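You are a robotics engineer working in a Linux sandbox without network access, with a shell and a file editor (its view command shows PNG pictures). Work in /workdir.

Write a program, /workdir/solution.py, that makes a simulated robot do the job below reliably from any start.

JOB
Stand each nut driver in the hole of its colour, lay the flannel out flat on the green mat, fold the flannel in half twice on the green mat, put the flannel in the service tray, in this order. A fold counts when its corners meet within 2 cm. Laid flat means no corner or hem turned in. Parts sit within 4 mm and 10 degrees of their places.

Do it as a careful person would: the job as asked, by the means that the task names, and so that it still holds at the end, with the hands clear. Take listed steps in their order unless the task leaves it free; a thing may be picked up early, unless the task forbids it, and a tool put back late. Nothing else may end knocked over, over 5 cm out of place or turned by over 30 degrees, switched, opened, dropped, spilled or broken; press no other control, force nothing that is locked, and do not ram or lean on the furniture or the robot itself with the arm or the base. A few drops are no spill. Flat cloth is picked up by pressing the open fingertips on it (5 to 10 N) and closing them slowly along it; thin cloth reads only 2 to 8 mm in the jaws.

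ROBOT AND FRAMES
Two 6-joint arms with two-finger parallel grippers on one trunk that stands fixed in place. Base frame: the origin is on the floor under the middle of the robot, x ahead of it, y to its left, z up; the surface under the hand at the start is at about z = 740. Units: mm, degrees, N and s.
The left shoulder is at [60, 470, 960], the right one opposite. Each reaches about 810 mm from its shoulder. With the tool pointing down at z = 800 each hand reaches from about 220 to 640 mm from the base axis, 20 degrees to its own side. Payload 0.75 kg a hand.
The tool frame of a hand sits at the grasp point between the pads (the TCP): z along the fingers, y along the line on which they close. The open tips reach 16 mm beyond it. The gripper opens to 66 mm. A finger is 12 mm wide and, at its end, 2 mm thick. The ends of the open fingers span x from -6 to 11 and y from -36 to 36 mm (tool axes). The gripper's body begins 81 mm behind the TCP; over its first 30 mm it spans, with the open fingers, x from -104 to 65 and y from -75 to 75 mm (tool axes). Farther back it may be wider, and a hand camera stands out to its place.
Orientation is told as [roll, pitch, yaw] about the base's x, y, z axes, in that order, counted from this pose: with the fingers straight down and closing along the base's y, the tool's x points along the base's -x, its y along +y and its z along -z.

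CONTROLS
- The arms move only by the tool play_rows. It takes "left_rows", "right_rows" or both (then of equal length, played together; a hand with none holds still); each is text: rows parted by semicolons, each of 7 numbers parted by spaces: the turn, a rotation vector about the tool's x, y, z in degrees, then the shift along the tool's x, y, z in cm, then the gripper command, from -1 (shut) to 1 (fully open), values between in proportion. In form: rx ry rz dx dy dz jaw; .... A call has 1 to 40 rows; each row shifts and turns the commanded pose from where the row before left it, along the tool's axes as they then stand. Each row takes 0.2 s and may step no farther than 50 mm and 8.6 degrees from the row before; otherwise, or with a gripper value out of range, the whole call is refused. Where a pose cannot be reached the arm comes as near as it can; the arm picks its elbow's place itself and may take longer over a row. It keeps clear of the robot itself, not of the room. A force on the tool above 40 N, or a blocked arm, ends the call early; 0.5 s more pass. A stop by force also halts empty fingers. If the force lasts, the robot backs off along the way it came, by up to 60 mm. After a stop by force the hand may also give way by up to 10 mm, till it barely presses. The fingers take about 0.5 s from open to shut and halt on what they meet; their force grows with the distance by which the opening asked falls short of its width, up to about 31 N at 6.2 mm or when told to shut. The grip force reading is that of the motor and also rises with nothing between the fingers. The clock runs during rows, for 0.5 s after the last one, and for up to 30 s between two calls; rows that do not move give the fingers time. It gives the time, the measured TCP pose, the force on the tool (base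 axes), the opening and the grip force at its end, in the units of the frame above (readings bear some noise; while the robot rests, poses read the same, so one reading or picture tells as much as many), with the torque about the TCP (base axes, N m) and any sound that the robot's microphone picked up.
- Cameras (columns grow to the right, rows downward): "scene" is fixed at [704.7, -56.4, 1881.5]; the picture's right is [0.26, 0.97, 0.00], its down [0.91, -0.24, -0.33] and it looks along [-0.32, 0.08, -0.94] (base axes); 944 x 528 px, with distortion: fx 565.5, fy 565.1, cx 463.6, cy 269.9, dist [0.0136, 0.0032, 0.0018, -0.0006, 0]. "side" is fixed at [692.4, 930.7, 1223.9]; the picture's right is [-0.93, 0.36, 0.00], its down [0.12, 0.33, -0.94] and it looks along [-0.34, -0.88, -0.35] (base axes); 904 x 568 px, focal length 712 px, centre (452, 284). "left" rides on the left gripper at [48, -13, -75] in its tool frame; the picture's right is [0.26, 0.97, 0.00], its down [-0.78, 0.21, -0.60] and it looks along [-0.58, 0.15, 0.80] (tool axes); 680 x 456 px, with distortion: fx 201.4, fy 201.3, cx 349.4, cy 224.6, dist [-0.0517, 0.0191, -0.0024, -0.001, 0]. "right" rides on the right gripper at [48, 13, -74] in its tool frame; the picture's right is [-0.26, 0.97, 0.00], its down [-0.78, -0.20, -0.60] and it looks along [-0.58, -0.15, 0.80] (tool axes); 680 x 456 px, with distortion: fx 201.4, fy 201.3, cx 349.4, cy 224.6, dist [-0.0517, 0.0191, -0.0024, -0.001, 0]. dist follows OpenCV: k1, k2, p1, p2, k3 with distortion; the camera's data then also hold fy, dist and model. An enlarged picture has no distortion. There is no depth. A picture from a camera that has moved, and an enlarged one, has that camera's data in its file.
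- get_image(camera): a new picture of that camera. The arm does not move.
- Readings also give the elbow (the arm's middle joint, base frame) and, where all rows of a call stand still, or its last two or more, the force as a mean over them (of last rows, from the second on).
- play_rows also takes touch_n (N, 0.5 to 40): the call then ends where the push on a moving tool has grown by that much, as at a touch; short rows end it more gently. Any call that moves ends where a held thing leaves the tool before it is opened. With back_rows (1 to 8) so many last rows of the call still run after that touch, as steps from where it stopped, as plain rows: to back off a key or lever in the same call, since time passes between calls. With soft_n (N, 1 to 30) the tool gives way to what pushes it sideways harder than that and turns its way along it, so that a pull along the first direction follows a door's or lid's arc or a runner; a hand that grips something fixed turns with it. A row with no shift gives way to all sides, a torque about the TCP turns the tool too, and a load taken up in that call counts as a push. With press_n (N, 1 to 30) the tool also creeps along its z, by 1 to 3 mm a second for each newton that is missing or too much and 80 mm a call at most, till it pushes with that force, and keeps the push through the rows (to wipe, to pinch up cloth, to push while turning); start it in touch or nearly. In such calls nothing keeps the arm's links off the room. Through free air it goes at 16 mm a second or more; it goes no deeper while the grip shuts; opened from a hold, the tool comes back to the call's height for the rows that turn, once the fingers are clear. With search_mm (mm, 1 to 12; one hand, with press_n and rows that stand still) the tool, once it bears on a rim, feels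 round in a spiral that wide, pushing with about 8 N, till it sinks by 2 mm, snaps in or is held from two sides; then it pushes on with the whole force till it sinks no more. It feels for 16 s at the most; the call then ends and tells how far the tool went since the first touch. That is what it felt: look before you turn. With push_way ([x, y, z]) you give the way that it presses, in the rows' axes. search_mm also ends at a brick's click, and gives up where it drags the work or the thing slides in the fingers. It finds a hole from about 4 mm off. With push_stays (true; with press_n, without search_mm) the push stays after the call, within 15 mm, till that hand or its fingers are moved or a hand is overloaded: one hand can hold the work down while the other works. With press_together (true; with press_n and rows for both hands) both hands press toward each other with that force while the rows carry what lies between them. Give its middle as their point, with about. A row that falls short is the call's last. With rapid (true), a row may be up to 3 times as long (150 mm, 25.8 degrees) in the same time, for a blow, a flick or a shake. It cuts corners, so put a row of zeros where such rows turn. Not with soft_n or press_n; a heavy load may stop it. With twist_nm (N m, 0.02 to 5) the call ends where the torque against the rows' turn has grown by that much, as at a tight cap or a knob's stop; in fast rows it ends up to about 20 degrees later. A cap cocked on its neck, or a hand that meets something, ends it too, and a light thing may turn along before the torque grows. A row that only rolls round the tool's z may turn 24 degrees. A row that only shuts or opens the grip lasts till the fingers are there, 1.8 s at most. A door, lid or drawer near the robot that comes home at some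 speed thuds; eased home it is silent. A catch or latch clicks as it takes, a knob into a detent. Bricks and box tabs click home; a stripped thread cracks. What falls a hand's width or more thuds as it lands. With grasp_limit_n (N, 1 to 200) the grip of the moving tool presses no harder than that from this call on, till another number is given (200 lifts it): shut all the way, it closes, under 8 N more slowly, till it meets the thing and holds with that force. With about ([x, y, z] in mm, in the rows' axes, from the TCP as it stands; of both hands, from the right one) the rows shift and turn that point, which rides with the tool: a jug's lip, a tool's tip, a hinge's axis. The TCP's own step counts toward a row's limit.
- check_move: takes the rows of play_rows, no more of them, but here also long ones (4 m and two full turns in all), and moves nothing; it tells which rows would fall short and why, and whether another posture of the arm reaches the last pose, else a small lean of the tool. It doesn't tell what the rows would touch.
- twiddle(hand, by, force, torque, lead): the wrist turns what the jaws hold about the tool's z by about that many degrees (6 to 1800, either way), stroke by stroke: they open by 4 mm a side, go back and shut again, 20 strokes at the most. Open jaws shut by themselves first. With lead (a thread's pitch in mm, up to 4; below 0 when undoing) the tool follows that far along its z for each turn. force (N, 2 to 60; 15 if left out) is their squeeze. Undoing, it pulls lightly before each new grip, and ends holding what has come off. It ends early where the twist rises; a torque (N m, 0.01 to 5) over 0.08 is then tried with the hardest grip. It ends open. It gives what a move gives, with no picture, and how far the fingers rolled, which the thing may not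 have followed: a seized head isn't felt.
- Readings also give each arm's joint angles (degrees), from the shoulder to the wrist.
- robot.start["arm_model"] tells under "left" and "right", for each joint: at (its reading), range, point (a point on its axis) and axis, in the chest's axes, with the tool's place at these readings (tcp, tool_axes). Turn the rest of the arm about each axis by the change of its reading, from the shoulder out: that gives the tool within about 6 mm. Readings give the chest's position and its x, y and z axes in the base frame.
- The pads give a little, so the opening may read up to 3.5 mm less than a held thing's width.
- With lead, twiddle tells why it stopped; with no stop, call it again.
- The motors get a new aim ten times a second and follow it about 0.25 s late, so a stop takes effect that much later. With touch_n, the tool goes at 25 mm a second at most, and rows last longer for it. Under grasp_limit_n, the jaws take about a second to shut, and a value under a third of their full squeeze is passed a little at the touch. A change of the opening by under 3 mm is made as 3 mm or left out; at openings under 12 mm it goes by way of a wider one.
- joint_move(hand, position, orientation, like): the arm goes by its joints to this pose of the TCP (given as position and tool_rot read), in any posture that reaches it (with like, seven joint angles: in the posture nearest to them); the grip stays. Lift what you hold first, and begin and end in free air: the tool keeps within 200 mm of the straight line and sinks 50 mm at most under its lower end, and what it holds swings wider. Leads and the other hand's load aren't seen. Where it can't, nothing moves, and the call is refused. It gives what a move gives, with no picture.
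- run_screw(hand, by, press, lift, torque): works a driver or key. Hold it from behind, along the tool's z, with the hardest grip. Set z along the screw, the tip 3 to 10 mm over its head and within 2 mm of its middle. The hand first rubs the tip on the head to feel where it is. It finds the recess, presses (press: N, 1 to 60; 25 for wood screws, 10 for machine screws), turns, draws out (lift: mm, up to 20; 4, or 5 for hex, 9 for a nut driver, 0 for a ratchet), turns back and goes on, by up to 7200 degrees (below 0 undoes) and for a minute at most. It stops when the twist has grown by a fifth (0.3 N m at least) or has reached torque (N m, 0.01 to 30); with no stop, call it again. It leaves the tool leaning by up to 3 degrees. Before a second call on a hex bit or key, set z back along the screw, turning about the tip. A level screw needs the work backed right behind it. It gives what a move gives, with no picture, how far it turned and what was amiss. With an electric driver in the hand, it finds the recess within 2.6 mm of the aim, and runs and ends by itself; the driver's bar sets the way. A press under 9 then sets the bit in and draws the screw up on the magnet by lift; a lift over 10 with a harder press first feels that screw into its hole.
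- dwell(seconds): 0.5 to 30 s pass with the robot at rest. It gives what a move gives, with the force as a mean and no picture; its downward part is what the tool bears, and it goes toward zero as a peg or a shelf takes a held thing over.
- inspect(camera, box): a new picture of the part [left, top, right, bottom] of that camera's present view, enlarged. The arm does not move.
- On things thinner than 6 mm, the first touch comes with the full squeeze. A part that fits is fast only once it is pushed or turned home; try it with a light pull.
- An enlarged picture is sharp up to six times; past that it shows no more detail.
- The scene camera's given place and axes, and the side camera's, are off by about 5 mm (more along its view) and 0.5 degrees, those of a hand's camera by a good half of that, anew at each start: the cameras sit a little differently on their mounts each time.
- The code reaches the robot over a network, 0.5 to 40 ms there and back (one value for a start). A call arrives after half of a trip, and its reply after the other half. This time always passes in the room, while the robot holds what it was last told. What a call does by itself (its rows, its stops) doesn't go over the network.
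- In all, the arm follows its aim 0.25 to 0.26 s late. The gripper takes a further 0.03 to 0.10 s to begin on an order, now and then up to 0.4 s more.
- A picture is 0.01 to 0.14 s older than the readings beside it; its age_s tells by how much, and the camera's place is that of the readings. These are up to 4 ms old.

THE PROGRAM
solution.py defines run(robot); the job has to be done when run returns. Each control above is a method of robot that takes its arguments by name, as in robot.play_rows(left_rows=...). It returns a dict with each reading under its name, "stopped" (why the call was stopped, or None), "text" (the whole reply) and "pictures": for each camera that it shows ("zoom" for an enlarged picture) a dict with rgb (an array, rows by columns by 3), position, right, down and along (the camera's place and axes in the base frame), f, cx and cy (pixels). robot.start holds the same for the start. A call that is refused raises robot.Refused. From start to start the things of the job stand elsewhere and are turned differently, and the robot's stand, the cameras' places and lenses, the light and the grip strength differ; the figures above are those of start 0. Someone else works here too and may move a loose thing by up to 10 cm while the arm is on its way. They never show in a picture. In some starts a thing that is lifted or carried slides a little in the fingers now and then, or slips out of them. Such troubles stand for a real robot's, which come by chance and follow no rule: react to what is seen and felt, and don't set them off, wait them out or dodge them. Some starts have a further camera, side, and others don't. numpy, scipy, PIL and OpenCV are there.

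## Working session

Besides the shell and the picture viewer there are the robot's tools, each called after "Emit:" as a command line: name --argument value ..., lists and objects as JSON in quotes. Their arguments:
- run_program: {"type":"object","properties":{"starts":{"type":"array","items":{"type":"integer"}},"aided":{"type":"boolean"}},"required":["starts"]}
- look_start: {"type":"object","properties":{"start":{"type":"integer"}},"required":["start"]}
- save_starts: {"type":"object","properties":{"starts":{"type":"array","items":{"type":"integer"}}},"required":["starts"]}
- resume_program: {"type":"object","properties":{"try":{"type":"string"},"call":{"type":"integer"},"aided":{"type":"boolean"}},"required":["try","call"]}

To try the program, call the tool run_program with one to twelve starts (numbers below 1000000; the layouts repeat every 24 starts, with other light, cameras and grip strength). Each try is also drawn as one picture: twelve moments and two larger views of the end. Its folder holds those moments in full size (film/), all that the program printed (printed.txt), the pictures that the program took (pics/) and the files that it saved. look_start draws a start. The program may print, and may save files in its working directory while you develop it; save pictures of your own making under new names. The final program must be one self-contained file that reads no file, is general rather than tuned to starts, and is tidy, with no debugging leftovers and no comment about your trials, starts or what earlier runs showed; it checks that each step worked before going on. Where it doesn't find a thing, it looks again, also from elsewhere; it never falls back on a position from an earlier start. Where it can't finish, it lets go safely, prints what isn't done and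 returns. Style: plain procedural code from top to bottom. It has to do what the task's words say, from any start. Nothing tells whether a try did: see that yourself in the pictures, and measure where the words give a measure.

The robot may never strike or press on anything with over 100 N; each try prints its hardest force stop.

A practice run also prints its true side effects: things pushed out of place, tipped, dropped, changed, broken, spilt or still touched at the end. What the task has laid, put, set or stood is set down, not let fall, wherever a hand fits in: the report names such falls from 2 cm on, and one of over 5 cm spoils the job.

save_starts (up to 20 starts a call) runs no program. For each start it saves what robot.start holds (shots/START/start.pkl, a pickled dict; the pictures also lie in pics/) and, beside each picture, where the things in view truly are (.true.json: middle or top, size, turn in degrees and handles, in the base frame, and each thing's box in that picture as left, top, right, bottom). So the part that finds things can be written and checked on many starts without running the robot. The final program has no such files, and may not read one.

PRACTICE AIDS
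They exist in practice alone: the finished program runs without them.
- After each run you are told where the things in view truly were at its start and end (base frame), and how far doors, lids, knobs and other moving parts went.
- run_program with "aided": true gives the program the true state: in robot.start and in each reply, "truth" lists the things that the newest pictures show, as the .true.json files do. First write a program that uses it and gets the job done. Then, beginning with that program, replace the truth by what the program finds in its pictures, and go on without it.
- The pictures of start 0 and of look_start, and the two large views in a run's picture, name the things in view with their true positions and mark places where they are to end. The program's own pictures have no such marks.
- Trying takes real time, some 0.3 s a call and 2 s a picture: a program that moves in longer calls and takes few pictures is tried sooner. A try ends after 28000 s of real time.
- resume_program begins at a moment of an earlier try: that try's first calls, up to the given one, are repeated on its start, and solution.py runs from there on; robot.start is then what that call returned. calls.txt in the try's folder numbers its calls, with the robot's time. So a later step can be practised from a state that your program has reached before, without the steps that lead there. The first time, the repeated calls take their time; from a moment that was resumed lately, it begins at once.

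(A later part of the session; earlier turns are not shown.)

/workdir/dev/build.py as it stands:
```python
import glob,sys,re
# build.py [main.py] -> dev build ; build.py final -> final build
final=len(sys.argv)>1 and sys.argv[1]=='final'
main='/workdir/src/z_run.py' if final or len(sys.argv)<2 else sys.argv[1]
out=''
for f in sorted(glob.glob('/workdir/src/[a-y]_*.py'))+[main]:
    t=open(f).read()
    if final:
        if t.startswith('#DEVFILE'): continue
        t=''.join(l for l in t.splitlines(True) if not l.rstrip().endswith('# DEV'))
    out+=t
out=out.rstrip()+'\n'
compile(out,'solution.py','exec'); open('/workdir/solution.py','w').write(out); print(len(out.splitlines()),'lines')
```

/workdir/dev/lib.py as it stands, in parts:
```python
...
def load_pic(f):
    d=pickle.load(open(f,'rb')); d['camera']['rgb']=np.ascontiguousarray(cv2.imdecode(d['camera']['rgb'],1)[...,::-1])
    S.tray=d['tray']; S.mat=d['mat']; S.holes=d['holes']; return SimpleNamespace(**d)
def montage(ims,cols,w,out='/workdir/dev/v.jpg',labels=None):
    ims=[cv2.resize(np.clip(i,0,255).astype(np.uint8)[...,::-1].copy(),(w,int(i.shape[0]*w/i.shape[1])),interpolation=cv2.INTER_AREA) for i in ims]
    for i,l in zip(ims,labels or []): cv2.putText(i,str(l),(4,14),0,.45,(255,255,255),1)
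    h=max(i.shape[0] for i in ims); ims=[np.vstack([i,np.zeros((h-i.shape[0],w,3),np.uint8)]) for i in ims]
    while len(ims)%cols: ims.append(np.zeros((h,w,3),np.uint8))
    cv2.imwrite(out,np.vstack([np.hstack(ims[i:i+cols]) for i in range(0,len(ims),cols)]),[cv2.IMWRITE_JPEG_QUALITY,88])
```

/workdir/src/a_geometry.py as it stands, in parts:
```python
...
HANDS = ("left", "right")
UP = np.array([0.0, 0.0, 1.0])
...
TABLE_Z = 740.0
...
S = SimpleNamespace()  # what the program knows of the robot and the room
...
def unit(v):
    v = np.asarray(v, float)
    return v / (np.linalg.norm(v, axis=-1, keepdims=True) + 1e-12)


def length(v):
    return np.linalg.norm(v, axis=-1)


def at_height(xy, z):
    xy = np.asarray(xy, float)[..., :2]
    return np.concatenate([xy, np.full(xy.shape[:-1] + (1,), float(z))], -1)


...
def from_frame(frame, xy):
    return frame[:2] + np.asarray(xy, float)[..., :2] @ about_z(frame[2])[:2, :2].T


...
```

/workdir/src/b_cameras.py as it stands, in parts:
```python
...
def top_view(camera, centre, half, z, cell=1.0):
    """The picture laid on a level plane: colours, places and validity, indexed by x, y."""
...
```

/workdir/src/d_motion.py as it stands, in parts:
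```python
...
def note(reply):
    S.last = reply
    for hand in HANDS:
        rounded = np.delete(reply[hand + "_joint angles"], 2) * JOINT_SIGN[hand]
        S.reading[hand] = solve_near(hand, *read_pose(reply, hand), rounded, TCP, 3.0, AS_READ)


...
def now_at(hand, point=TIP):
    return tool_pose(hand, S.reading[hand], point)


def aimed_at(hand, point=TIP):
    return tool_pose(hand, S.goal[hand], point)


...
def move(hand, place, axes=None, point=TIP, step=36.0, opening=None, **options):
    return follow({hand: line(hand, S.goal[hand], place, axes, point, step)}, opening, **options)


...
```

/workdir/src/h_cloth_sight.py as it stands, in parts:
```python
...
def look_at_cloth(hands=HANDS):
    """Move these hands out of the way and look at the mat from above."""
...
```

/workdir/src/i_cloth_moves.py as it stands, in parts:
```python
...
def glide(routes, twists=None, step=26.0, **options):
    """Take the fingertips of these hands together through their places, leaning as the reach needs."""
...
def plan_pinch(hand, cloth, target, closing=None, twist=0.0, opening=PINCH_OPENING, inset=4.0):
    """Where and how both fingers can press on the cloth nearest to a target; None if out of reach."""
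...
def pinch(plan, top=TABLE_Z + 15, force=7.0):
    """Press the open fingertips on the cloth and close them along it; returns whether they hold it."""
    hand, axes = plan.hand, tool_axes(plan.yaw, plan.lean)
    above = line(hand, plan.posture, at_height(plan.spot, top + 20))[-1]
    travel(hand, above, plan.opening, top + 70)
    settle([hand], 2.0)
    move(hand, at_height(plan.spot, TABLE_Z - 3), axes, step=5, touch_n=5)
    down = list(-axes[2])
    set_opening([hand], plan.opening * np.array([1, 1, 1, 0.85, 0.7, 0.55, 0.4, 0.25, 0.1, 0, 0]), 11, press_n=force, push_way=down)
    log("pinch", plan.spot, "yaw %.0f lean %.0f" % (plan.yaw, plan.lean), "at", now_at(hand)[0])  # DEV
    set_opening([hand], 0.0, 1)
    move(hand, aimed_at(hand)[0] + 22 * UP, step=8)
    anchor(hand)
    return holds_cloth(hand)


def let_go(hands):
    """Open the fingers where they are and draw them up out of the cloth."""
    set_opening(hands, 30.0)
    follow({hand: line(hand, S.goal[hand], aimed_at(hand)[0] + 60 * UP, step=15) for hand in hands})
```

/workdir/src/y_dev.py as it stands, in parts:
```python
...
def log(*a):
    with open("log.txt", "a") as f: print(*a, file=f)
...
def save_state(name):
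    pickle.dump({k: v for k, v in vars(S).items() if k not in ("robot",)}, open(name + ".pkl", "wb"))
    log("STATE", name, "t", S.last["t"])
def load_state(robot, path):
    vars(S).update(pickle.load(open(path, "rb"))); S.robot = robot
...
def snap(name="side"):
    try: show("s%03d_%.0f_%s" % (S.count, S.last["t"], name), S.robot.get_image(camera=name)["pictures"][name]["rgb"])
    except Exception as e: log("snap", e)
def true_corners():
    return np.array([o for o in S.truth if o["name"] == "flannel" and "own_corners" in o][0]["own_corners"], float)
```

```bash
cd /workdir/runs/012_start0 && ls && cut -c1-260 log.txt && python3 - <<'E'
exec(open('/workdir/dev/lib.py').read())
fs=sorted(glob.glob('v*.jpg'))+sorted(glob.glob('s*_side.jpg'))
montage([cv2.imread(f)[...,::-1] for f in fs],3,560,labels=fs)
E
```

```text
c036_scenez.pkl
c037_scenez.pkl
c038_scenez.pkl
calls.txt
diag.pkl
film
film.png
kite.pkl
log.txt
pics
printed.txt
s036_303_side.jpg
s036_308_side.jpg
s037_328_side.jpg
s037_332_side.jpg
solution.py
v036.jpg
v037.jpg
v038.jpg
   pic c036_scenez
TRUTH [[483, -144, 743], [396, -236, 744], [305, -163, 741], [476, -35, 741]] {'top_z': 822.0, 'lies_open': 0.19}
cloth share 0.21 [(347, -189, 134), (391, -237, 101), (450, -226, 107), (482, -149, 59), (481, -43, 104), (453, -5, 126), (372, -33, 122), (309, -163, 96)]
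[ 291  281.8] n15  | r [ 329.2 -166.8  819.1] e[-1.6 -1.7 -0.9] q[ 46  22 104   5  54 -13] F[2 0 3] w34.0 g0 
[ 292  282.4] n1  | r [ 328.9 -165.3  818.2] e[-1.9 -0.2 -1.8] q[ 46  22 104   5  54 -13] F[-6 -5  1] w34.0 g0 
[ 292  283.2] n1  | r [ 330.9 -164.8  819.4] e[ 0.2  0.3 -0.6] q[ 46  23 104   5  54 -13] F[-6 -5  1] w34.0 g0 
[ 302  287.6] n17 {'touch_n': 5} | r [ 330.5 -165.3  740. ] e[-0.3 -0.2  3. ] q[ 46  32 105   5  43 -13] F[0 0 2] w34.0 g0 stopped in row 17 (right hand): the force on the tool changed by as much as was asked; the commanded pose now lies on the row's line, as 
      TEXT right joints allow a turn about the tool's z of: [180.0, -160.0] stopped in row 17 (right hand): the force on the tool changed by as much as was asked; the commanded pose now lies on the row's line, as far along as the tool got
[ 325  295.6] n11 {'press_n': 7.0} | r [ 333.5 -160.9  740. ] e[ 2.9  4.4 -0. ] q[ 46  33 105   5  42 -13] F[-2 -2 10] w2.6 g8 
pinch [ 330.8 -165.1] yaw 58 lean 0 at [ 333.5 -160.9  740. ]
[ 327  296.3] n1  | r [ 333.9 -160.5  740. ] e[ 0.5  0.4 -0. ] q[ 46  32 106   5  40 -13] F[ 2  2 12] w2.6 g8 
[ 330  297.4] n3  | r [ 331.7 -161.8  756.8] e[-1.8 -0.9 -5.2] q[ 46  30 106   6  43 -14] F[ 0  1 -4] w2.6 g8 
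[ 332  298.1] n0 {'joints': 1} | r [ 331.8 -162.4  757.2] e[-1.7 -1.5 -4.8] q[ 46  30 106   6  43 -13] F[-2 -4 -3] w2.6 g8 
True
[ 349  302.8] n21  | r [ 327.5   60.2 1226.5] e[-1.6 -0.4 -3.5] q[ 61  23  35   5  71 -13] F[ -6 -12 -10] w2.6 g9 
[ 367  308.4] n25  | r [ 569.7 -329.   766.8] e[-1.6 -1.  -3.2] q[ 13  49  66   6  66 -13] F[-12  -2   2] w2.6 g8 
   pic c037_scenez
TRUTH [[361, 18, 741], [546, -52, 741], [556, -326, 755], [389, -134, 744]] {'top_z': 780.0, 'lies_open': 0.36}
cloth share 0.38 [(516, -281, 129), (593, -328, 65), (546, -53, 105), (400, 36, 114), (364, 17, 94), (363, -94, 116)]
STATE kite t 308.4
[ 384  313.3] n21  | l [380.9  16.  767.4] e[-7.4 -1.  -7.6] q[-55  55  55   1  69   0] F[ 0 -3  3] w34.0 g0 
[ 386  314.0] n1  | l [381.7  17.8 767.1] e[-6.6  0.9 -7.9] q[-55  55  55   1  69   0] F[ 1 -1 -2] w34.0 g0 
[ 388  314.7] n1  | l [385.6  19.4 770.3] e[-2.8  2.5 -4.7] q[-55  55  55   1  70   0] F[-4  6 -2] w34.0 g0 
[ 390  315.5] n1  | l [388.4  16.4 770.6] e[ 0.  -0.5 -4.4] q[-55  55  55   1  69   0] F[ 5 -9 -4] w34.0 g0 
[ 392  316.2] n1  | l [387.9  16.9 772.6] e[-0.4  0.  -2.4] q[-55  55  55   1  69   0] F[ 3 -4 -4] w34.0 g0 
[ 395  317.1] n8 {'touch_n': 5} | l [389.3  16.1 773.5] e[ 0.9 -0.8 36.5] q[-55  54  55   1  69   0] F[ 6 -8  0] w34.0 g0 stopped in row 1 (left hand): the force on the tool changed by as much as was asked; the commanded pose now lies on the row's line, as far
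      TEXT left joints allow a turn about the tool's z of: [170.0, -170.0] stopped in row 1 (left hand): the force on the tool changed by as much as was asked; the commanded pose now lies on the row's line, as far along as the tool got
[ 409  321.3] n11 {'press_n': 7.0} | l [392.4  12.8 743.3] e[  3.2  -3.3 -30.3] q[-55  57  55   1  65   1] F[-6  8 10] w0.0 g24 
pinch [388.4  16.9] yaw -56 lean 0 at [392.4  12.8 743.3]
[ 412  322.0] n1  | l [394.8  10.  743. ] e[ 2.4 -2.8 -0.2] q[-55  57  56   1  63   1] F[ 4 -7 10] w0.0 g24 
[ 415  323.1] n3  | l [390.8  15.7 751.3] e[ -1.6   2.9 -14. ] q[-55  56  57   1  65   0] F[  9 -13  -4] w0.0 g24 
[ 417  323.8] n0 {'joints': 1} | l [390.6  17.1 751.4] e[ -1.9   4.3 -13.9] q[-55  56  57   1  65   1] F[-4  5 -1] w0.0 g25 
False
span 390.48478308591893
[ 429  327.9] n18  | l [ 589.5   69.6 1050.6] e[0.3 2.3 0.6] q[-38  39  40   2  61   1] F[ 3 -2  4] w0.0 g25 | r [ 587.7 -322.4 1048.5] e[-3.6  0.8 -1.5] q[ 13  34  39   6  94 -13] F[-15  -3  -6] w2.6 g8 
[ 442  331.9] n17  | l [280.7  62.9 757.9] e[ 1.6 -2.7  2.9] q[-62  38  91   1  50 -32] F[ 2 -1  3] w0.0 g24 | r [ 280.4 -323.4  757.4] e[-0.9  1.5  2.4] q[ 31  13 139   6  29  26] F[2 0 2] w2.6 g8 
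[ 446  333.1] n2  | l [280.2  63.6 756.5] e[ 1.1 -2.   1.5] q[-62  38  91   1  49 -32] F[ 1 -1  2] w30.0 g0 | r [ 279.8 -323.7  756.1] e[-1.5  1.2  1.1] q[ 31  13 139   6  29  27] F[ 2 -1  1] w29.7 g0 
[ 448  334.6] n5  | l [277.   68.6 809.5] e[-2.1  3.  -5.5] q[-62  32  90   1  58 -32] F[ 0  1 -4] w30.0 g0 | r [ 281.3 -324.1  816.9] e[0.  0.8 1.9] q[ 31   2 136   5  42  27] F[-1 -1 -5] w29.7 g0 
[ 451  338.9] n19  | l [250.4 469.3 994.4] e[ 0.4 -0.7  4.4] q[  0 -32 129   1  81  -1] F[ 5 -1  3] w30.0 g0 
[ 452  341.2] n9  | r [ 247.9 -469.   992.4] e[-2.1  1.   2.4] q[ -3 -31 129   6  83  -3] F[4 2 3] w29.7 g0 
   pic c038_scenez
TRUTH [[504, -131, 741], [584, -238, 746], [268, -315, 745], [489, -352, 748]] {'top_z': 794.0, 'lies_open': 0.29}
cloth share 0.32 [(267, -325, 50), (537, -373, 131), (598, -228, 136), (508, -131, 89)]
STATE diag t 341.2
```

View /workdir/dev/v.jpg

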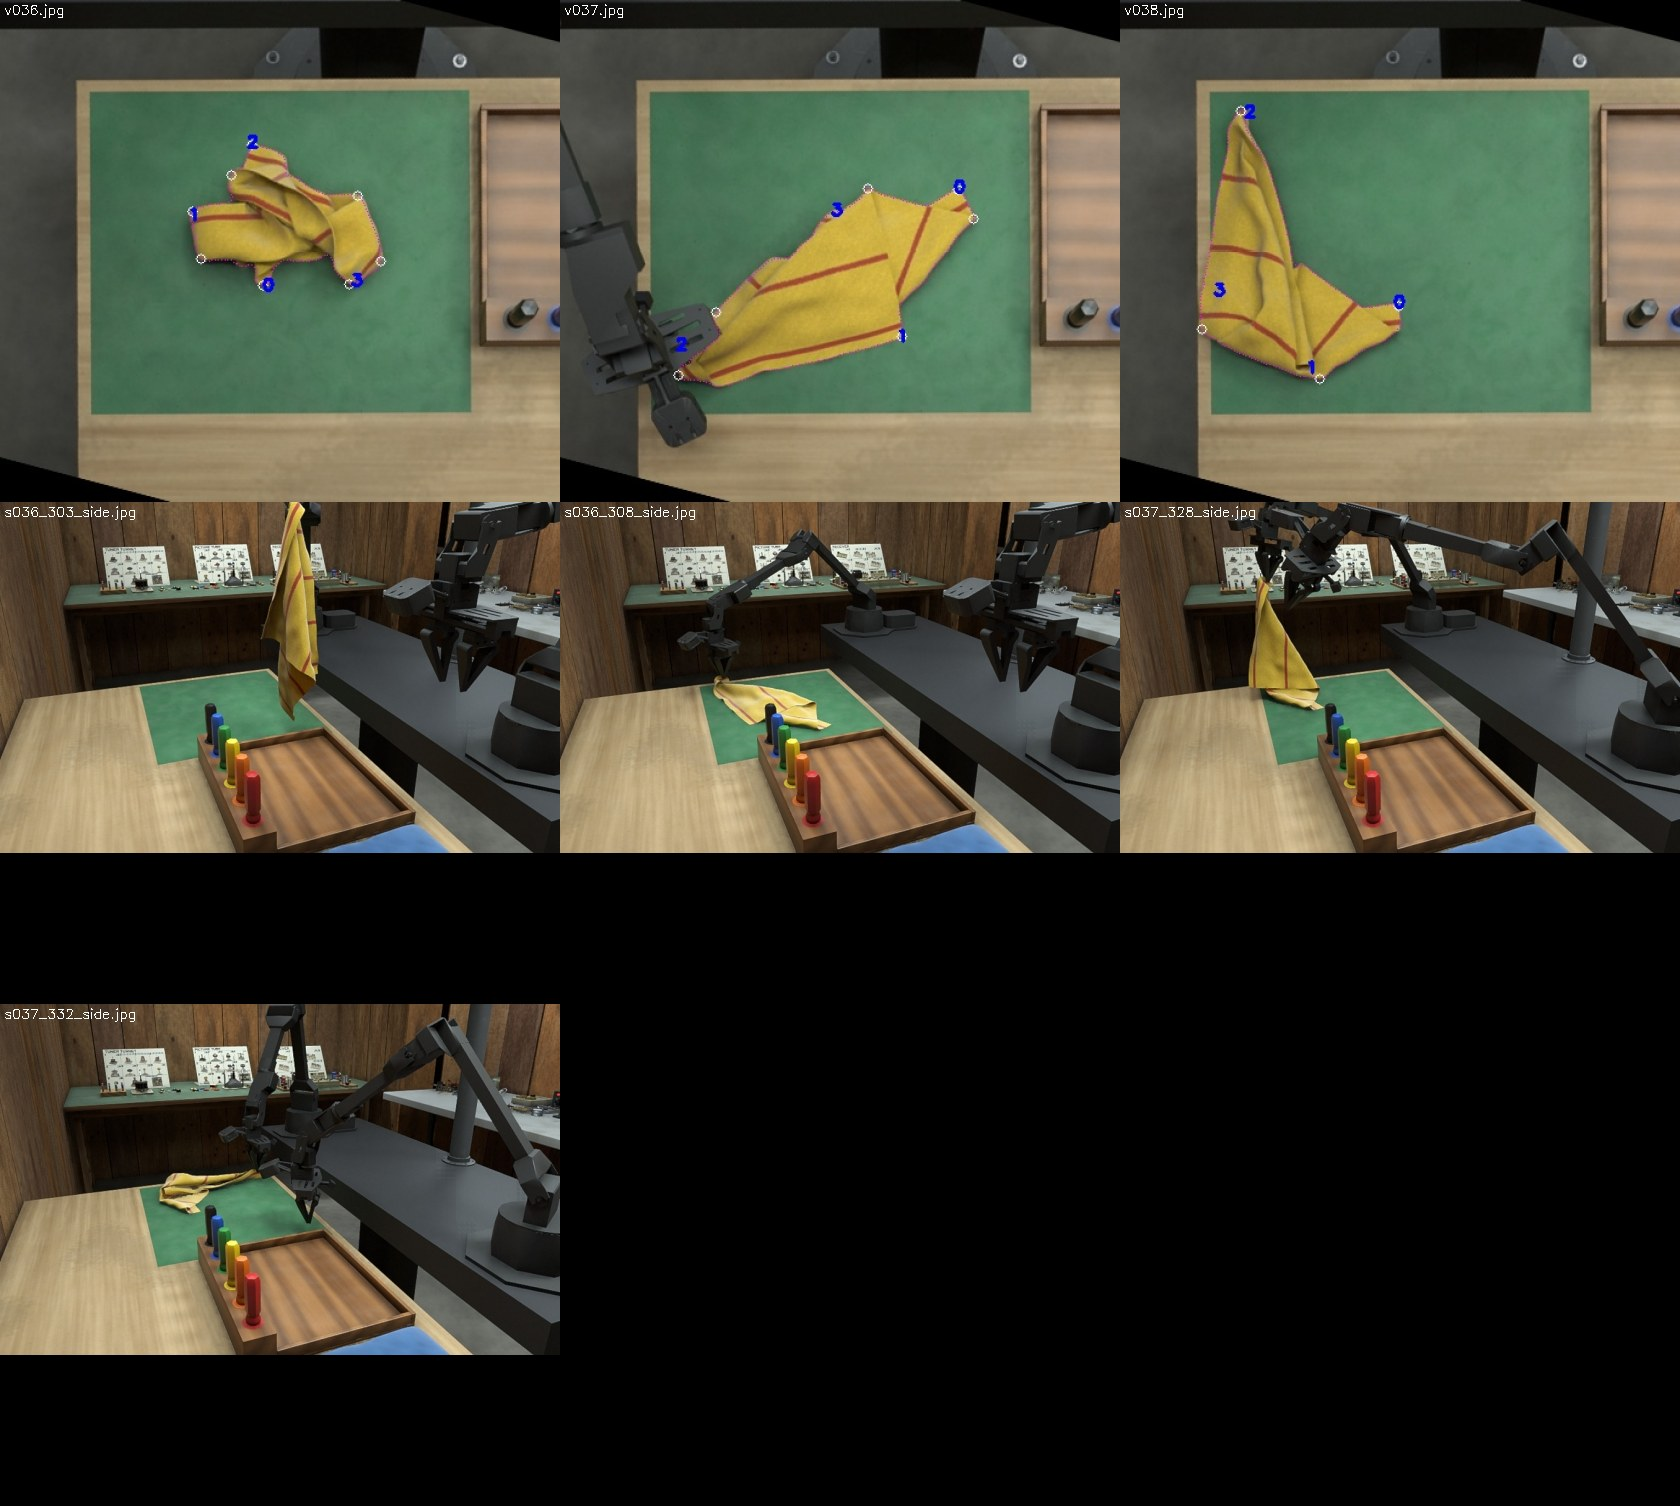

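```bash
cd /workdir && python3 - <<'E'
import re
p='src/i_cloth_moves.py'; s=open(p).read()
s=s.replace("""    move(hand, at_height(plan.spot, TABLE_Z - 3), axes, step=5, touch_n=5)
""","""    move(hand, at_height(plan.spot, TABLE_Z + 1), axes, step=5)
""")
open(p,'w').write(s)
E
grep -n "308.4" runs/012_start0/calls.txt | cut -c1-120; sed -n 183,188p runs/012_start0/calls.txt | cut -c1-100
cat > dev/c2.py <<'E'
def run(robot):
    load_state(robot, "/workdir/runs/012_start0/kite.pkl"); note(robot.start)
    cloth = look_at_cloth(["left"])
    P = aimed_at("right")[0][:2]
    c = min(cloth.corners, key=lambda c: length(c.place - true_corners()[0, :2]))
    plan = plan_pinch("left", cloth, c.place)
    log(pinch(plan))
    span = length(plan.spot - P); log("span", span)
    at = lambda x, h, s=span: {"left": at_height(from_frame(S.mat, [x, s / 2]), TABLE_Z + h), "right": at_height(from_frame(S.mat, [x, -s / 2]), TABLE_Z + h)}
    route = lambda *ps: {h: [p[h] for p in ps] for h in HANDS}
    glide(route({h: aimed_at(h)[0] + 150 * UP for h in HANDS}, at(60, 330, span - 20))); snap()
    save_state("hung")
    for s in np.arange(span - 10, 480, 10):
        glide(route(at(60, 330, s))); log("span", s, length(now_at("left")[0] - now_at("right")[0]))
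        if s - length(now_at("left")[0] - now_at("right")[0]) > 18: break
    snap()
    span = length(now_at("left")[0] - now_at("right")[0]) - 5
    glide(route(at(130, 250, span), at(80, 200, span), at(-80, 60, span), at(-140, 15, span)), {"left": 30, "right": -30}); snap()
    let_go(["right"])
    cloth = look_at_cloth(["right"])
    save_state("diag")
E
python3 dev/build.py dev/c2.py
```

```text
185:185 308.4 s play_rows
186:186 308.4 s get_image
187:187 308.4 s inspect
183 302.8 s play_rows
184 302.9 s get_image
185 308.4 s play_rows
186 308.4 s get_image
187 308.4 s inspect
188 313.3 s play_rows
1496 lines
```

Emit:
resume_program --try "runs/012_start0" --call 187 --aided true

```text
start 0: the program ran to its end; ended at 350 s after 31 calls; force stops 0; side effects: flannel is still touched; picture: runs/013_start0/film.png
truly, at the start (base frame, mm): service tray middle [413.0, 282.0, 769.0], turned -90.0 degrees; red nut driver middle [393.0, 213.0, 756.0], turned -90.0 degrees; orange nut driver middle [393.0, 397.0, 756.0], turned -90.0 degrees; yellow nut driver middle [393.0, 167.0, 756.0], turned -90.0 degrees; green nut driver middle [393.0, 305.0, 756.0], turned -90.0 degrees; blue nut driver middle [394.0, 351.0, 756.0], turned -90.0 degrees; black nut driver middle [393.0, 259.0, 756.0], turned -90.0 degrees; flannel middle [411.0, -124.0, 763.0], its own corners [[483.0, -144.0, 743.0], [396.0, -236.0, 744.0], [305.0, -163.0, 741.0], [476.0, -35.0, 741.0]], 19% lying open; green mat top [440.0, -128.0, 740.0], turned -90.0 degrees; service tray top [392.0, 282.0, 746.0], turned -90.0 degrees
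truly, at the end (base frame, mm): service tray middle [413.0, 282.0, 769.0], turned -90.0 degrees; red nut driver middle [533.0, 411.0, 813.0], turned 95.0 degrees; orange nut driver middle [532.0, 360.0, 813.0], turned 89.0 degrees; yellow nut driver middle [533.0, 307.0, 813.0], turned 91.0 degrees; green nut driver middle [533.0, 255.0, 813.0], turned 90.0 degrees; blue nut driver middle [533.0, 203.0, 813.0], turned 91.0 degrees; black nut driver middle [534.0, 152.0, 813.0], turned 91.0 degrees; flannel middle [365.0, -114.0, 745.0], its own corners [[347.0, 114.0, 776.0], [485.0, -134.0, 742.0], [285.0, -352.0, 747.0], [543.0, -119.0, 741.0]], 49% lying open; green mat top [440.0, -128.0, 740.0], turned -90.0 degrees; service tray top [392.0, 282.0, 746.0], turned -90.0 degrees
```

```bash
cd /workdir && cat > dev/vv.py <<'E'
# usage: vv.py rundir [cols] [w] [glob...]  -> dev/v.jpg
import sys,os
exec(open('/workdir/dev/lib.py').read())
d=glob.glob('/workdir/runs/'+sys.argv[1]+'*')[0]; os.chdir(d)
cols=int(sys.argv[2]) if len(sys.argv)>2 else 4; w=int(sys.argv[3]) if len(sys.argv)>3 else 420
pats=sys.argv[4:] or ['v*.jpg','s*_*.jpg']
fs=sum([sorted(glob.glob(p)) for p in pats],[])
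def crop(f):
    i=cv2.imread(f)[...,::-1]
    if f.endswith('side.jpg'): return i[:470,150:700]
    if f[0]=='v': return i[40:-40,40:-40]
    return i
montage([crop(f) for f in fs],cols,w,labels=fs)
E
python3 dev/vv.py 013 3 500; cut -c1-230 runs/013*/log.txt
```

```text
   pic c038_scenez
TRUTH [[361, 18, 741], [546, -52, 741], [556, -325, 755], [389, -134, 744]] {'top_z': 780.0, 'lies_open': 0.36}
cloth share 0.38 [(516, -281, 129), (591, -328, 66), (545, -53, 106), (400, 36, 114), (364, 17, 94), (363, -94, 116)]
[  72  313.3] n21  | l [383.4  13.6 767.4] e[-6.9 -1.  -7.6] q[-55  56  53   1  70   0] F[ 1 -2  2] w34.0 g0 
[  74  314.1] n1  | l [384.4  15.4 766.3] e[-5.9  0.8 -8.7] q[-55  56  54   1  70   0] F[ 1 -4 -1] w34.0 g0 
[  75  314.9] n1  | l [388.1  17.7 768.6] e[-2.2  3.1 -6.4] q[-55  56  53   1  71   0] F[ 3 -5 -3] w34.0 g0 
[  76  315.6] n1  | l [389.2  16.2 771.5] e[-1.1  1.6 -3.5] q[-55  56  53   1  71   0] F[ 5 -8 -4] w34.0 g0 
[  78  316.3] n1  | l [389.4  16.  774. ] e[-1.   1.4 -1. ] q[-55  55  53   1  71   0] F[-1  2 -4] w34.0 g0 
[  81  318.2] n7  | l [389.8  15.6 743.3] e[-0.5  0.9  2.3] q[-55  58  54   1  67   0] F[-5  7 10] w34.0 g0 
[  99  326.9] n11 {'press_n': 7.0} | l [394.   14.9 743.3] e[3.6 0.2 2.3] q[-55  58  54   1  66   0] F[ 0  2 10] w2.0 g9 
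pinch [390.3  14.7] yaw -56 lean 0 at [394.   14.9 743.3]
[ 101  327.6] n1  | l [394.7  13.9 743.1] e[ 0.7 -1.  -0.2] q[-55  58  54   1  65   0] F[ 4 -6 12] w2.0 g9 
[ 104  328.7] n3  | l [390.4  19.4 750.2] e[ -3.5   4.5 -15.1] q[-55  57  55   1  67   0] F[ 10 -12  -4] w1.7 g8 
[ 105  329.4] n0 {'joints': 1} | l [389.9  20.6 751.4] e[ -4.1   5.7 -13.9] q[-55  57  54   2  68   1] F[-7  8  0] w1.7 g8 
True
span 387.5700684278438
[ 114  332.8] n14  | l [ 501.2   56.8 1058.7] e[  2.    1.5 -11.3] q[-44  35  39   1  78   1] F[ 0 -1 -4] w1.7 g8 | r [ 501.6 -310.9 1063.4] e[ 0.4  1.3 -6.6] q[ 18  27  47   5 107 -13] F[-1  0 -5] w2.6 g8 
STATE hung t 332.8
[ 117  333.5] n1  | l [ 499.7   58.8 1063.6] e[ 0.5 -1.6 -6.4] q[-44  34  41   1  77   1] F[ 13 -13   6] w1.7 g8 | r [ 502.  -315.9 1065.4] e[ 0.8  1.4 -4.6] q[ 17  27  47   5 107 -13] F[13  4  7] w2.6 g9 
span 377.5700684278438 374.64526273493254
[ 119  334.2] n1  | l [ 497.8   65.6 1068.1] e[-1.3  0.3 -1.9] q[-44  34  38   1  80   1] F[-12  12  -8] w1.7 g7 | r [ 501.7 -321.6 1064.3] e[ 0.5  0.6 -5.7] q[ 17  26  48   5 107 -13] F[16  5  5] w2.6 g8 
span 387.5700684278438 387.265596965642
[ 121  335.0] n1  | l [ 500.3   69.1 1063.2] e[ 1.2 -1.2 -6.8] q[-43  34  40   1  80   1] F[ 13 -14   6] w1.7 g8 | r [ 502.5 -326.6 1064.3] e[ 1.2  0.7 -5.7] q[ 16  26  49   5 107 -13] F[15  5  6] w2.6 g8 
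span 397.5700684278438 395.7200429220869
[ 123  335.8] n1  | l [ 496.8   75.3 1067.9] e[-2.2 -0.  -2.1] q[-43  34  38   1  83   1] F[-11  11  -8] w1.7 g8 | r [ 501.4 -331.6 1064.1] e[ 0.   0.6 -5.9] q[ 15  25  50   5 106 -13] F[14  5  6] w2.6 g9 
span 407.5700684278438 406.9557055554249
[ 125  336.6] n1  | l [ 498.4   78.4 1064.7] e[-0.7 -1.9 -5.3] q[-43  34  38   1  83   1] F[ 13 -13   6] w1.7 g8 | r [ 501.1 -335.4 1065.2] e[-0.2  1.8 -4.8] q[ 15  25  51   5 106 -13] F[13  4  5] w2.6 g8 
span 417.5700684278438 413.8581874475364
[ 127  337.3] n1  | l [ 498.4   82.1 1063.7] e[-0.6 -3.2 -6.3] q[-42  34  40   1  82   1] F[ 14 -13   6] w1.7 g8 | r [ 501.5 -339.9 1065.1] e[ 0.2  2.4 -4.9] q[ 14  25  51   5 106 -13] F[13  5  5] w2.6 g8 
span 427.5700684278438 421.971774274398
[ 129  338.0] n1  | l [ 496.2   89.2 1065.7] e[-2.8 -1.2 -4.3] q[-42  33  39   1  84   1] F[-10   8  -7] w2.0 g8 | r [ 501.2 -343.4 1065.2] e[-0.2  3.8 -4.8] q[ 14  24  52   5 106 -13] F[14  5  5] w2.6 g8 
span 437.5700684278438 432.6098815359485
[ 131  338.7] n1  | l [ 498.4   92.8 1065.2] e[-0.6 -2.5 -4.8] q[-41  33  39   1  84   1] F[ 12 -12   7] w2.0 g8 | r [ 502.4 -349.1 1064.9] e[ 0.9  3.1 -5.1] q[ 13  24  52   5 105 -13] F[13  4  5] w2.6 g8 
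span 447.5700684278438 441.9009713310295
[ 133  339.4] n1  | l [ 497.5   96.1 1063.8] e[-1.4 -4.2 -6.2] q[-41  33  41   1  84   1] F[ 13 -13   7] w2.0 g8 | r [ 501.6 -353.  1064.9] e[ 0.1  4.3 -5.1] q[ 13  24  52   6 105 -13] F[14  4  6] w2.6 g8 
span 457.5700684278438 449.09874030535235
[ 136  340.1] n1  | l [ 493.3  101.7 1068.3] e[-5.6 -3.6 -1.7] q[-41  32  40   1  86   1] F[-12   8  -7] w2.0 g8 | r [ 500.7 -355.8 1065.6] e[-0.8  6.4 -4.4] q[ 12  23  53   6 105 -13] F[10  5  3] w2.6 g10 
span 467.5700684278438 457.6200273368547
[ 140  341.0] n1  | l [ 495.5  104.1 1064.9] e[-3.4 -6.2 -5.1] q[-41  33  40   1  86   1] F[ 12 -13   5] w2.0 g8 | r [ 500.7 -360.2 1065.1] e[-0.8  7.1 -4.9] q[ 12  23  54   6 105 -13] F[12  5  4] w3.0 g9 
span 477.5700684278438 464.29159402961693
[ 154  345.2] n18  | l [296.4  96.3 753. ] e[-2.6 -3.8 -2. ] q[-58  36  97   1  46 -32] F[ 3 -6  0] w2.0 g9 | r [ 301.8 -356.7  757.6] e[0.4 2.5 2.6] q[ 22  13 138   6  30  26] F[2 2 2] w3.3 g10 
[ 158  346.4] n2  | r [ 300.2 -357.4  756.5] e[-1.3  1.8  1.5] q[ 22  13 138   6  29  26] F[1 1 2] w30.4 g0 
[ 161  347.9] n5  | r [ 301.8 -358.   816.3] e[0.3 1.2 1.3] q[ 22   2 136   5  42  27] F[-1  0 -5] w30.4 g0 
[ 165  350.0] n8  | r [ 247.1 -468.2  991.8] e[-2.9  1.8  1.8] q[ -2 -31 129   6  83  -2] F[4 2 2] w30.4 g0 
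   pic c039_scenez
TRUTH [[347, 114, 776], [485, -134, 742], [285, -352, 747], [543, -119, 741]] {'top_z': 776.0, 'lies_open': 0.49}
cloth share 0.53 [(293, -357, 48), (543, -117, 104), (364, 119, 106), (304, 111, 17), (306, 53, 67), (286, -288, 136)]
STATE diag t 350.0
```

View /workdir/dev/v.jpg

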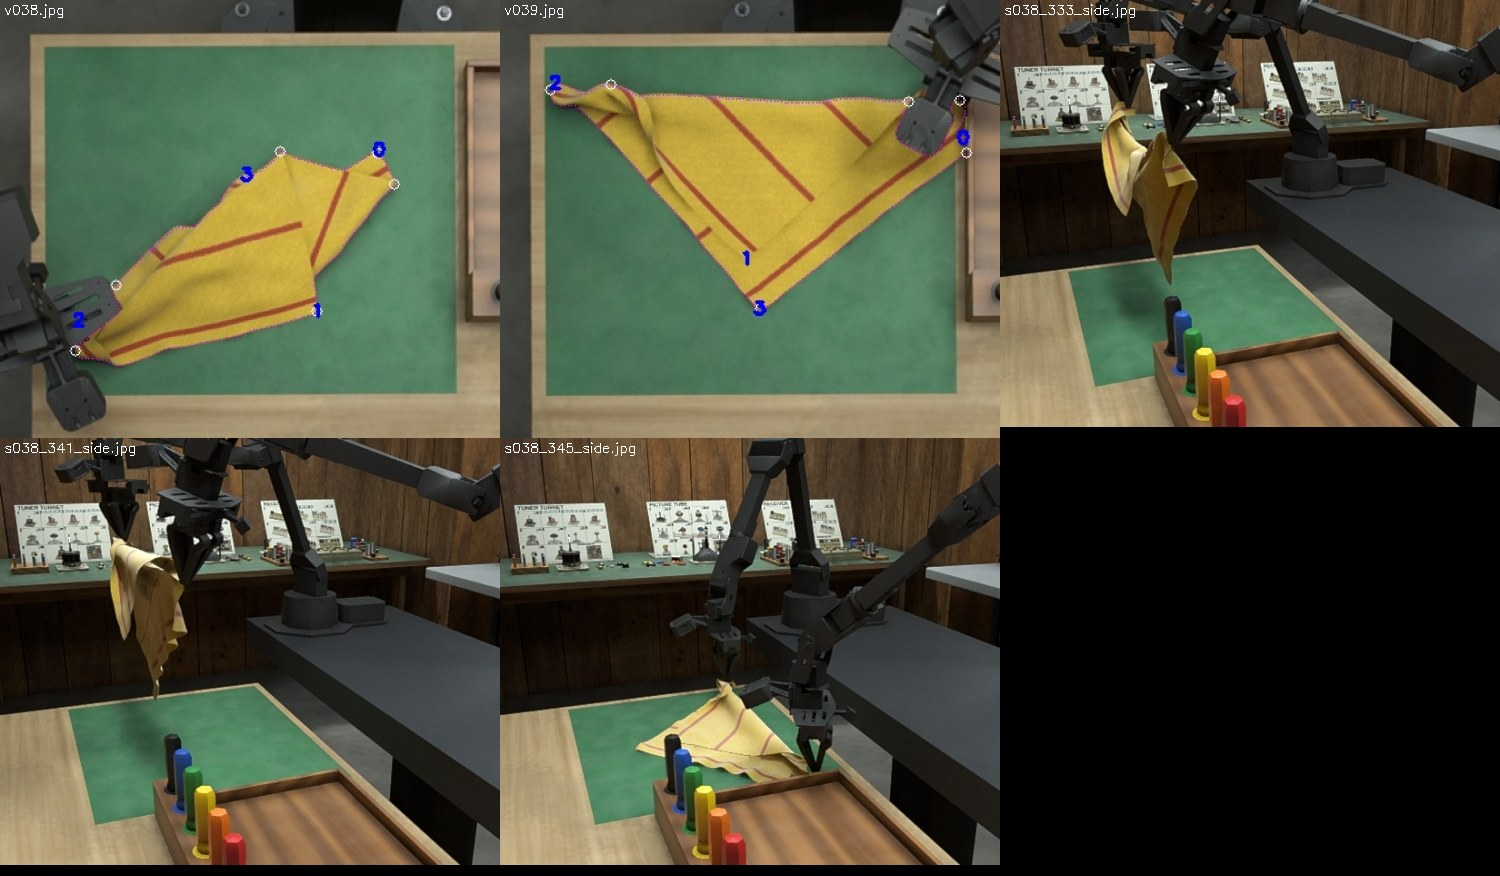

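```bash
cd /workdir && tail -n 3 runs/013_start0/calls.txt
cat > dev/c3.py <<'E'
def run(robot):
    load_state(robot, "/workdir/runs/013_start0/diag.pkl"); note(robot.start)
    cloth = look_at_cloth(["right"])
    c = true_corners()[1, :2]
    P = aimed_at("left")[0][:2]
    inward = unit(unit(P - c) + unit(true_corners()[2, :2] - c))
    plan = plan_pinch("right", cloth, c + 26 * inward, opening=30)
    log(pinch(plan))
    span = length(plan.spot - P); log("span", span)
    at = lambda x, h, s=span: {"left": at_height(from_frame(S.mat, [x, s / 2]), TABLE_Z + h), "right": at_height(from_frame(S.mat, [x, -s / 2]), TABLE_Z + h)}
    route = lambda *ps: {h: [p[h] for p in ps] for h in HANDS}
    glide(route({h: aimed_at(h)[0] + 150 * UP for h in HANDS}, at(60, 380, span))); snap()
    span = 345
    glide(route(at(150, 330, span))); snap()
    save_state("hung")
    glide(route(at(150, 290, span), at(100, 240, span), at(-90, 60, span), at(-140, 12, span))); snap()
    let_go(HANDS)
    cloth = look_at_cloth()
    save_state("laid")
E
python3 dev/build.py dev/c3.py
```

```text
216 347.9 s play_rows
217 350.0 s play_rows
218 350.0 s inspect
1494 lines
```

Emit:
resume_program --try "runs/013_start0" --call 218 --aided true

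```text
start 0: the program ran to its end; ended at 390 s after 26 calls; force stops 0; side effects: none; picture: runs/014_start0/film.png
truly, at the start (base frame, mm): service tray middle [413.0, 282.0, 769.0], turned -90.0 degrees; red nut driver middle [393.0, 213.0, 756.0], turned -90.0 degrees; orange nut driver middle [393.0, 397.0, 756.0], turned -90.0 degrees; yellow nut driver middle [393.0, 167.0, 756.0], turned -90.0 degrees; green nut driver middle [393.0, 305.0, 756.0], turned -90.0 degrees; blue nut driver middle [394.0, 351.0, 756.0], turned -90.0 degrees; black nut driver middle [393.0, 259.0, 756.0], turned -90.0 degrees; flannel middle [411.0, -124.0, 763.0], its own corners [[483.0, -144.0, 743.0], [396.0, -236.0, 744.0], [305.0, -163.0, 741.0], [476.0, -35.0, 741.0]], 19% lying open; green mat top [440.0, -128.0, 740.0], turned -90.0 degrees; service tray top [392.0, 282.0, 746.0], turned -90.0 degrees
truly, at the end (base frame, mm): service tray middle [413.0, 282.0, 769.0], turned -90.0 degrees; red nut driver middle [533.0, 411.0, 813.0], turned 95.0 degrees; orange nut driver middle [532.0, 360.0, 813.0], turned 89.0 degrees; yellow nut driver middle [533.0, 307.0, 813.0], turned 91.0 degrees; green nut driver middle [533.0, 255.0, 813.0], turned 90.0 degrees; blue nut driver middle [533.0, 203.0, 813.0], turned 91.0 degrees; black nut driver middle [534.0, 152.0, 813.0], turned 91.0 degrees; flannel middle [547.0, -226.0, 751.0], its own corners [[559.0, -82.0, 751.0], [613.0, -335.0, 741.0], [593.0, -359.0, 741.0], [561.0, -2.0, 741.0]], 38% lying open; green mat top [440.0, -128.0, 740.0], turned -90.0 degrees; service tray top [392.0, 282.0, 746.0], turned -90.0 degrees; folded blue work t-shirt middle [463.0, 621.0, 769.0],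 turned -89.0 degrees; folded blue work t-shirt middle [480.0, 626.0, 749.0], turned -91.0 degrees
```

```bash
cd /workdir && python3 dev/vv.py 014 3 500; cut -c1-200 runs/014*/log.txt | grep -v " n1  "
```

```text
   pic c040_scenez
TRUTH [[347, 114, 776], [485, -134, 742], [285, -352, 747], [543, -119, 741]] {'top_z': 776.0, 'lies_open': 0.49}
cloth share 0.53 [(293, -357, 47), (543, -117, 104), (364, 119, 106), (305, 113, 17), (305, 52, 67), (286, -288, 136)]
[ 103  354.1] n17  | r [ 455.2 -133.1  774.4] e[-3.8 -0.  -0.6] q[38 46 70  5 65 -2] F[2 2 2] w30.4 g0 
[ 112  358.8] n7  | r [ 458.5 -133.8  740.9] e[-0.6 -0.7 -0.1] q[38 50 70  5 61 -2] F[-2 -1  5] w30.4 g0 
[ 132  366.9] n11 {'press_n': 7.0} | r [ 460.1 -132.5  740.6] e[ 1.   0.5 -0.4] q[38 50 70  5 61 -2] F[-5 -3  9] w2.0 g15 
pinch [ 459.  -133.1] yaw 40 lean 0 at [ 460.1 -132.5  740.6]
[ 136  368.7] n3  | r [ 458.3 -134.2  752. ] e[ -1.8  -1.7 -10.7] q[38 49 70  5 63 -2] F[ 4  3 -5] w2.0 g15 
[ 137  369.5] n0 {'joints': 1} | r [ 459.5 -133.1  752.1] e[ -0.5  -0.5 -10.5] q[38 49 70  5 62 -2] F[ 1  2 -3] w2.0 g14 
True
span 282.8325493789669
[ 146  373.6] n18  | l [ 497.4   11.8 1111.3] e[-2.  -1.2 -8.7] q[-47  32  39   1  67 -32] F[-3  2 -5] w2.0 g8 | r [ 501.3 -268.7 1114.3] e[ 0.3  1.2 -5.7] q[ 22  27  37   5 108  -2] F[7 4 2] w2.0 g15
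[ 150  375.4] n5  | l [ 569.4   20.2 1067.3] e[-19.9 -24.3  -2.7] q[-42  38  40   0  55 -31] F[ 2 -9  4] w3.3 g12 | r [ 582.4 -274.5 1067.4] e[-8.7 26.  -2.6] q[18 34 36  6 93 -2] F[-15   2  -7] w2.0 
STATE hung t 375.4
[ 155  377.0] n17  | l [551.5  41.  993.6] e[252.2  -2.  241.6] q[-42  43  40   1  66 -31] F[-5  6 -3] w0.0 g25 | r [ 555.7 -295.8  992.8] e[254.5   6.3 240.8] q[17 37 44  5 97 -2] F[-14  -5  -5] w2.0
      TEXT left joints allow a turn about the tool's z of: [200.0, -140.0] right joints allow a turn about the tool's z of: [170.0, -170.0] stopped in row 5 (left hand): the held thing left the tool; 
[ 158  378.1] n2  | l [550.8  39.6 996.4] e[-0.7 -1.4  2.8] q[-42  43  39   1  66 -31] F[-10   7  -4] w30.0 g0 | r [ 556.5 -295.5  992.8] e[ 0.8  0.3 -0. ] q[17 37 44  5 97 -2] F[-6 -2 -2] w30.0 g0 
[ 160  379.6] n5  | l [ 550.9   41.2 1063.7] e[-0.6  0.2 10.1] q[-42  48  18   1  80 -31] F[-8  7 -2] w30.0 g0 | r [ 556.7 -293.8 1056.9] e[1.1 2.  4.2] q[ 17  44  19   6 114  -1] F[-10  -3  -4] w30.0
[ 161  381.1] n0 {'joints': 1} | l [ 551.    42.6 1061.3] e[-0.5  1.6  7.7] q[-42  49  16   1  81 -31] F[-5  6 -2] w30.0 g0 
[ 163  385.2] n18  | l [250.  470.3 993.2] e[0.  0.3 3.2] q[  0 -32 129   1  80  -1] F[5 0 3] w30.0 g0 
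[ 163  386.7] n0 {'joints': 1} | r [ 557.8 -293.2 1053.5] e[2.1 2.6 0.8] q[ 17  45  17   6 115  -1] F[-6 -3 -2] w30.0 g0 
[ 166  390.2] n15  | r [ 249.9 -469.9  993.9] e[-0.1  0.1  3.9] q[ -3 -31 128   5  83  -3] F[5 2 3] w30.0 g0 
   pic c041_scenez
TRUTH [[559, -82, 751], [613, -335, 741], [593, -359, 741], [561, -2, 741]] {'top_z': 793.0, 'lies_open': 0.38}
cloth share 0.43 [(467, -386, 91), (623, -363, 88), (666, -120, 108), (552, -2, 73)]
STATE laid t 390.2
```

View /workdir/dev/v.jpg

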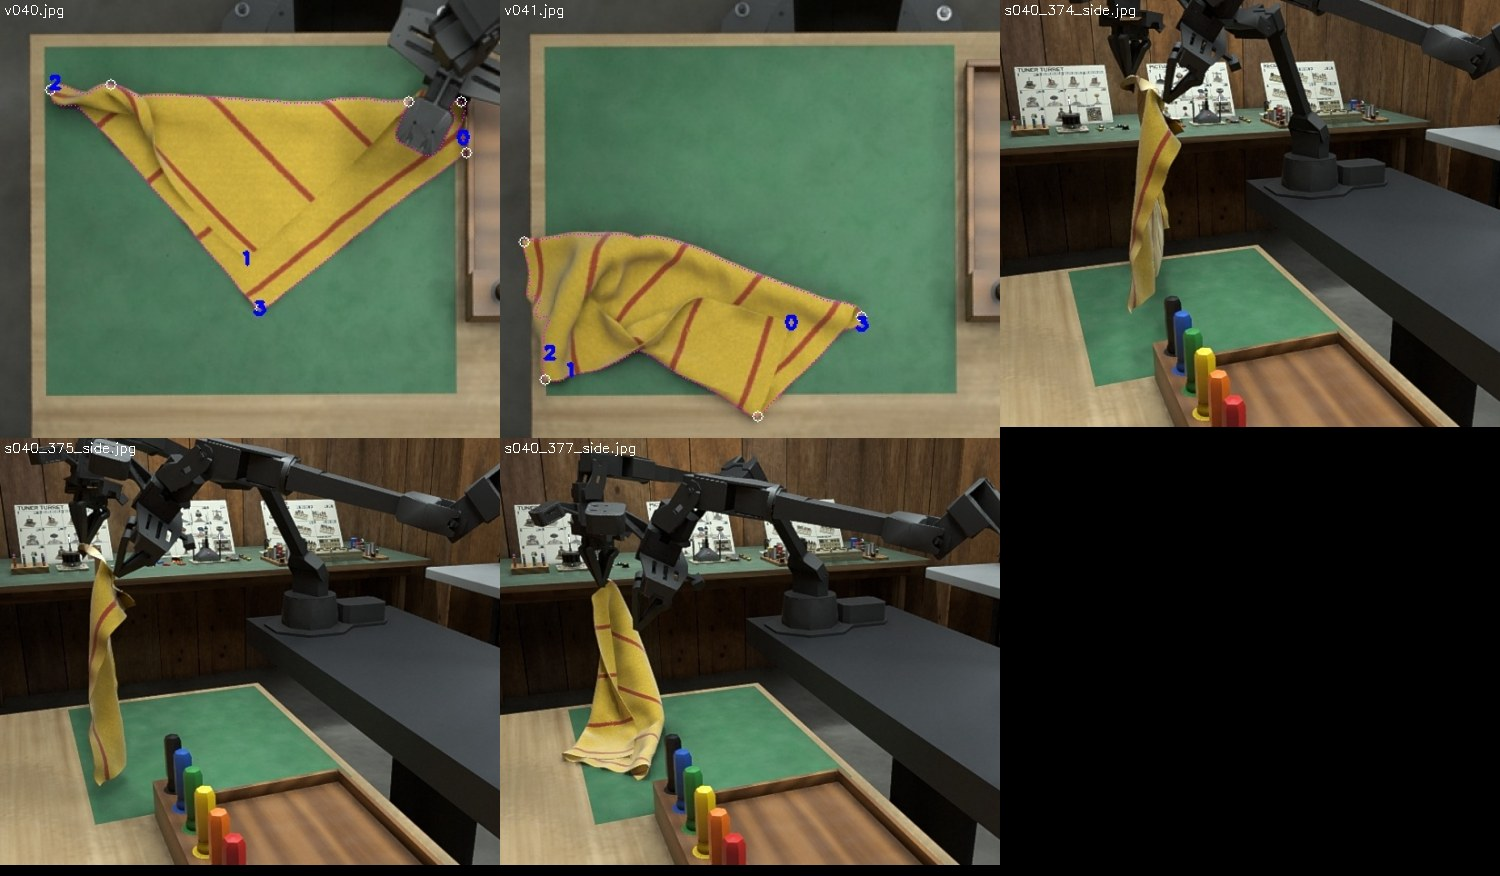

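```bash
cd /workdir
python3 - <<'E'
exec(open('/workdir/dev/lib.py').read())
d=load_pic('runs/012_start0/c037_scenez.pkl'); c=d.camera; print(c['rgb'].shape,c['f'])
v=top_view(c,np.array([460,-90]),np.array([130,160]),743,0.5)[0]
d=load_pic('runs/014_start0/c041_scenez.pkl'); c=d.camera
v2=top_view(c,np.array([560,-130]),np.array([130,160]),743,0.5)[0]
montage([v,v2],2,640)
E
```

```text
(523, 944, 3) 896.7
```

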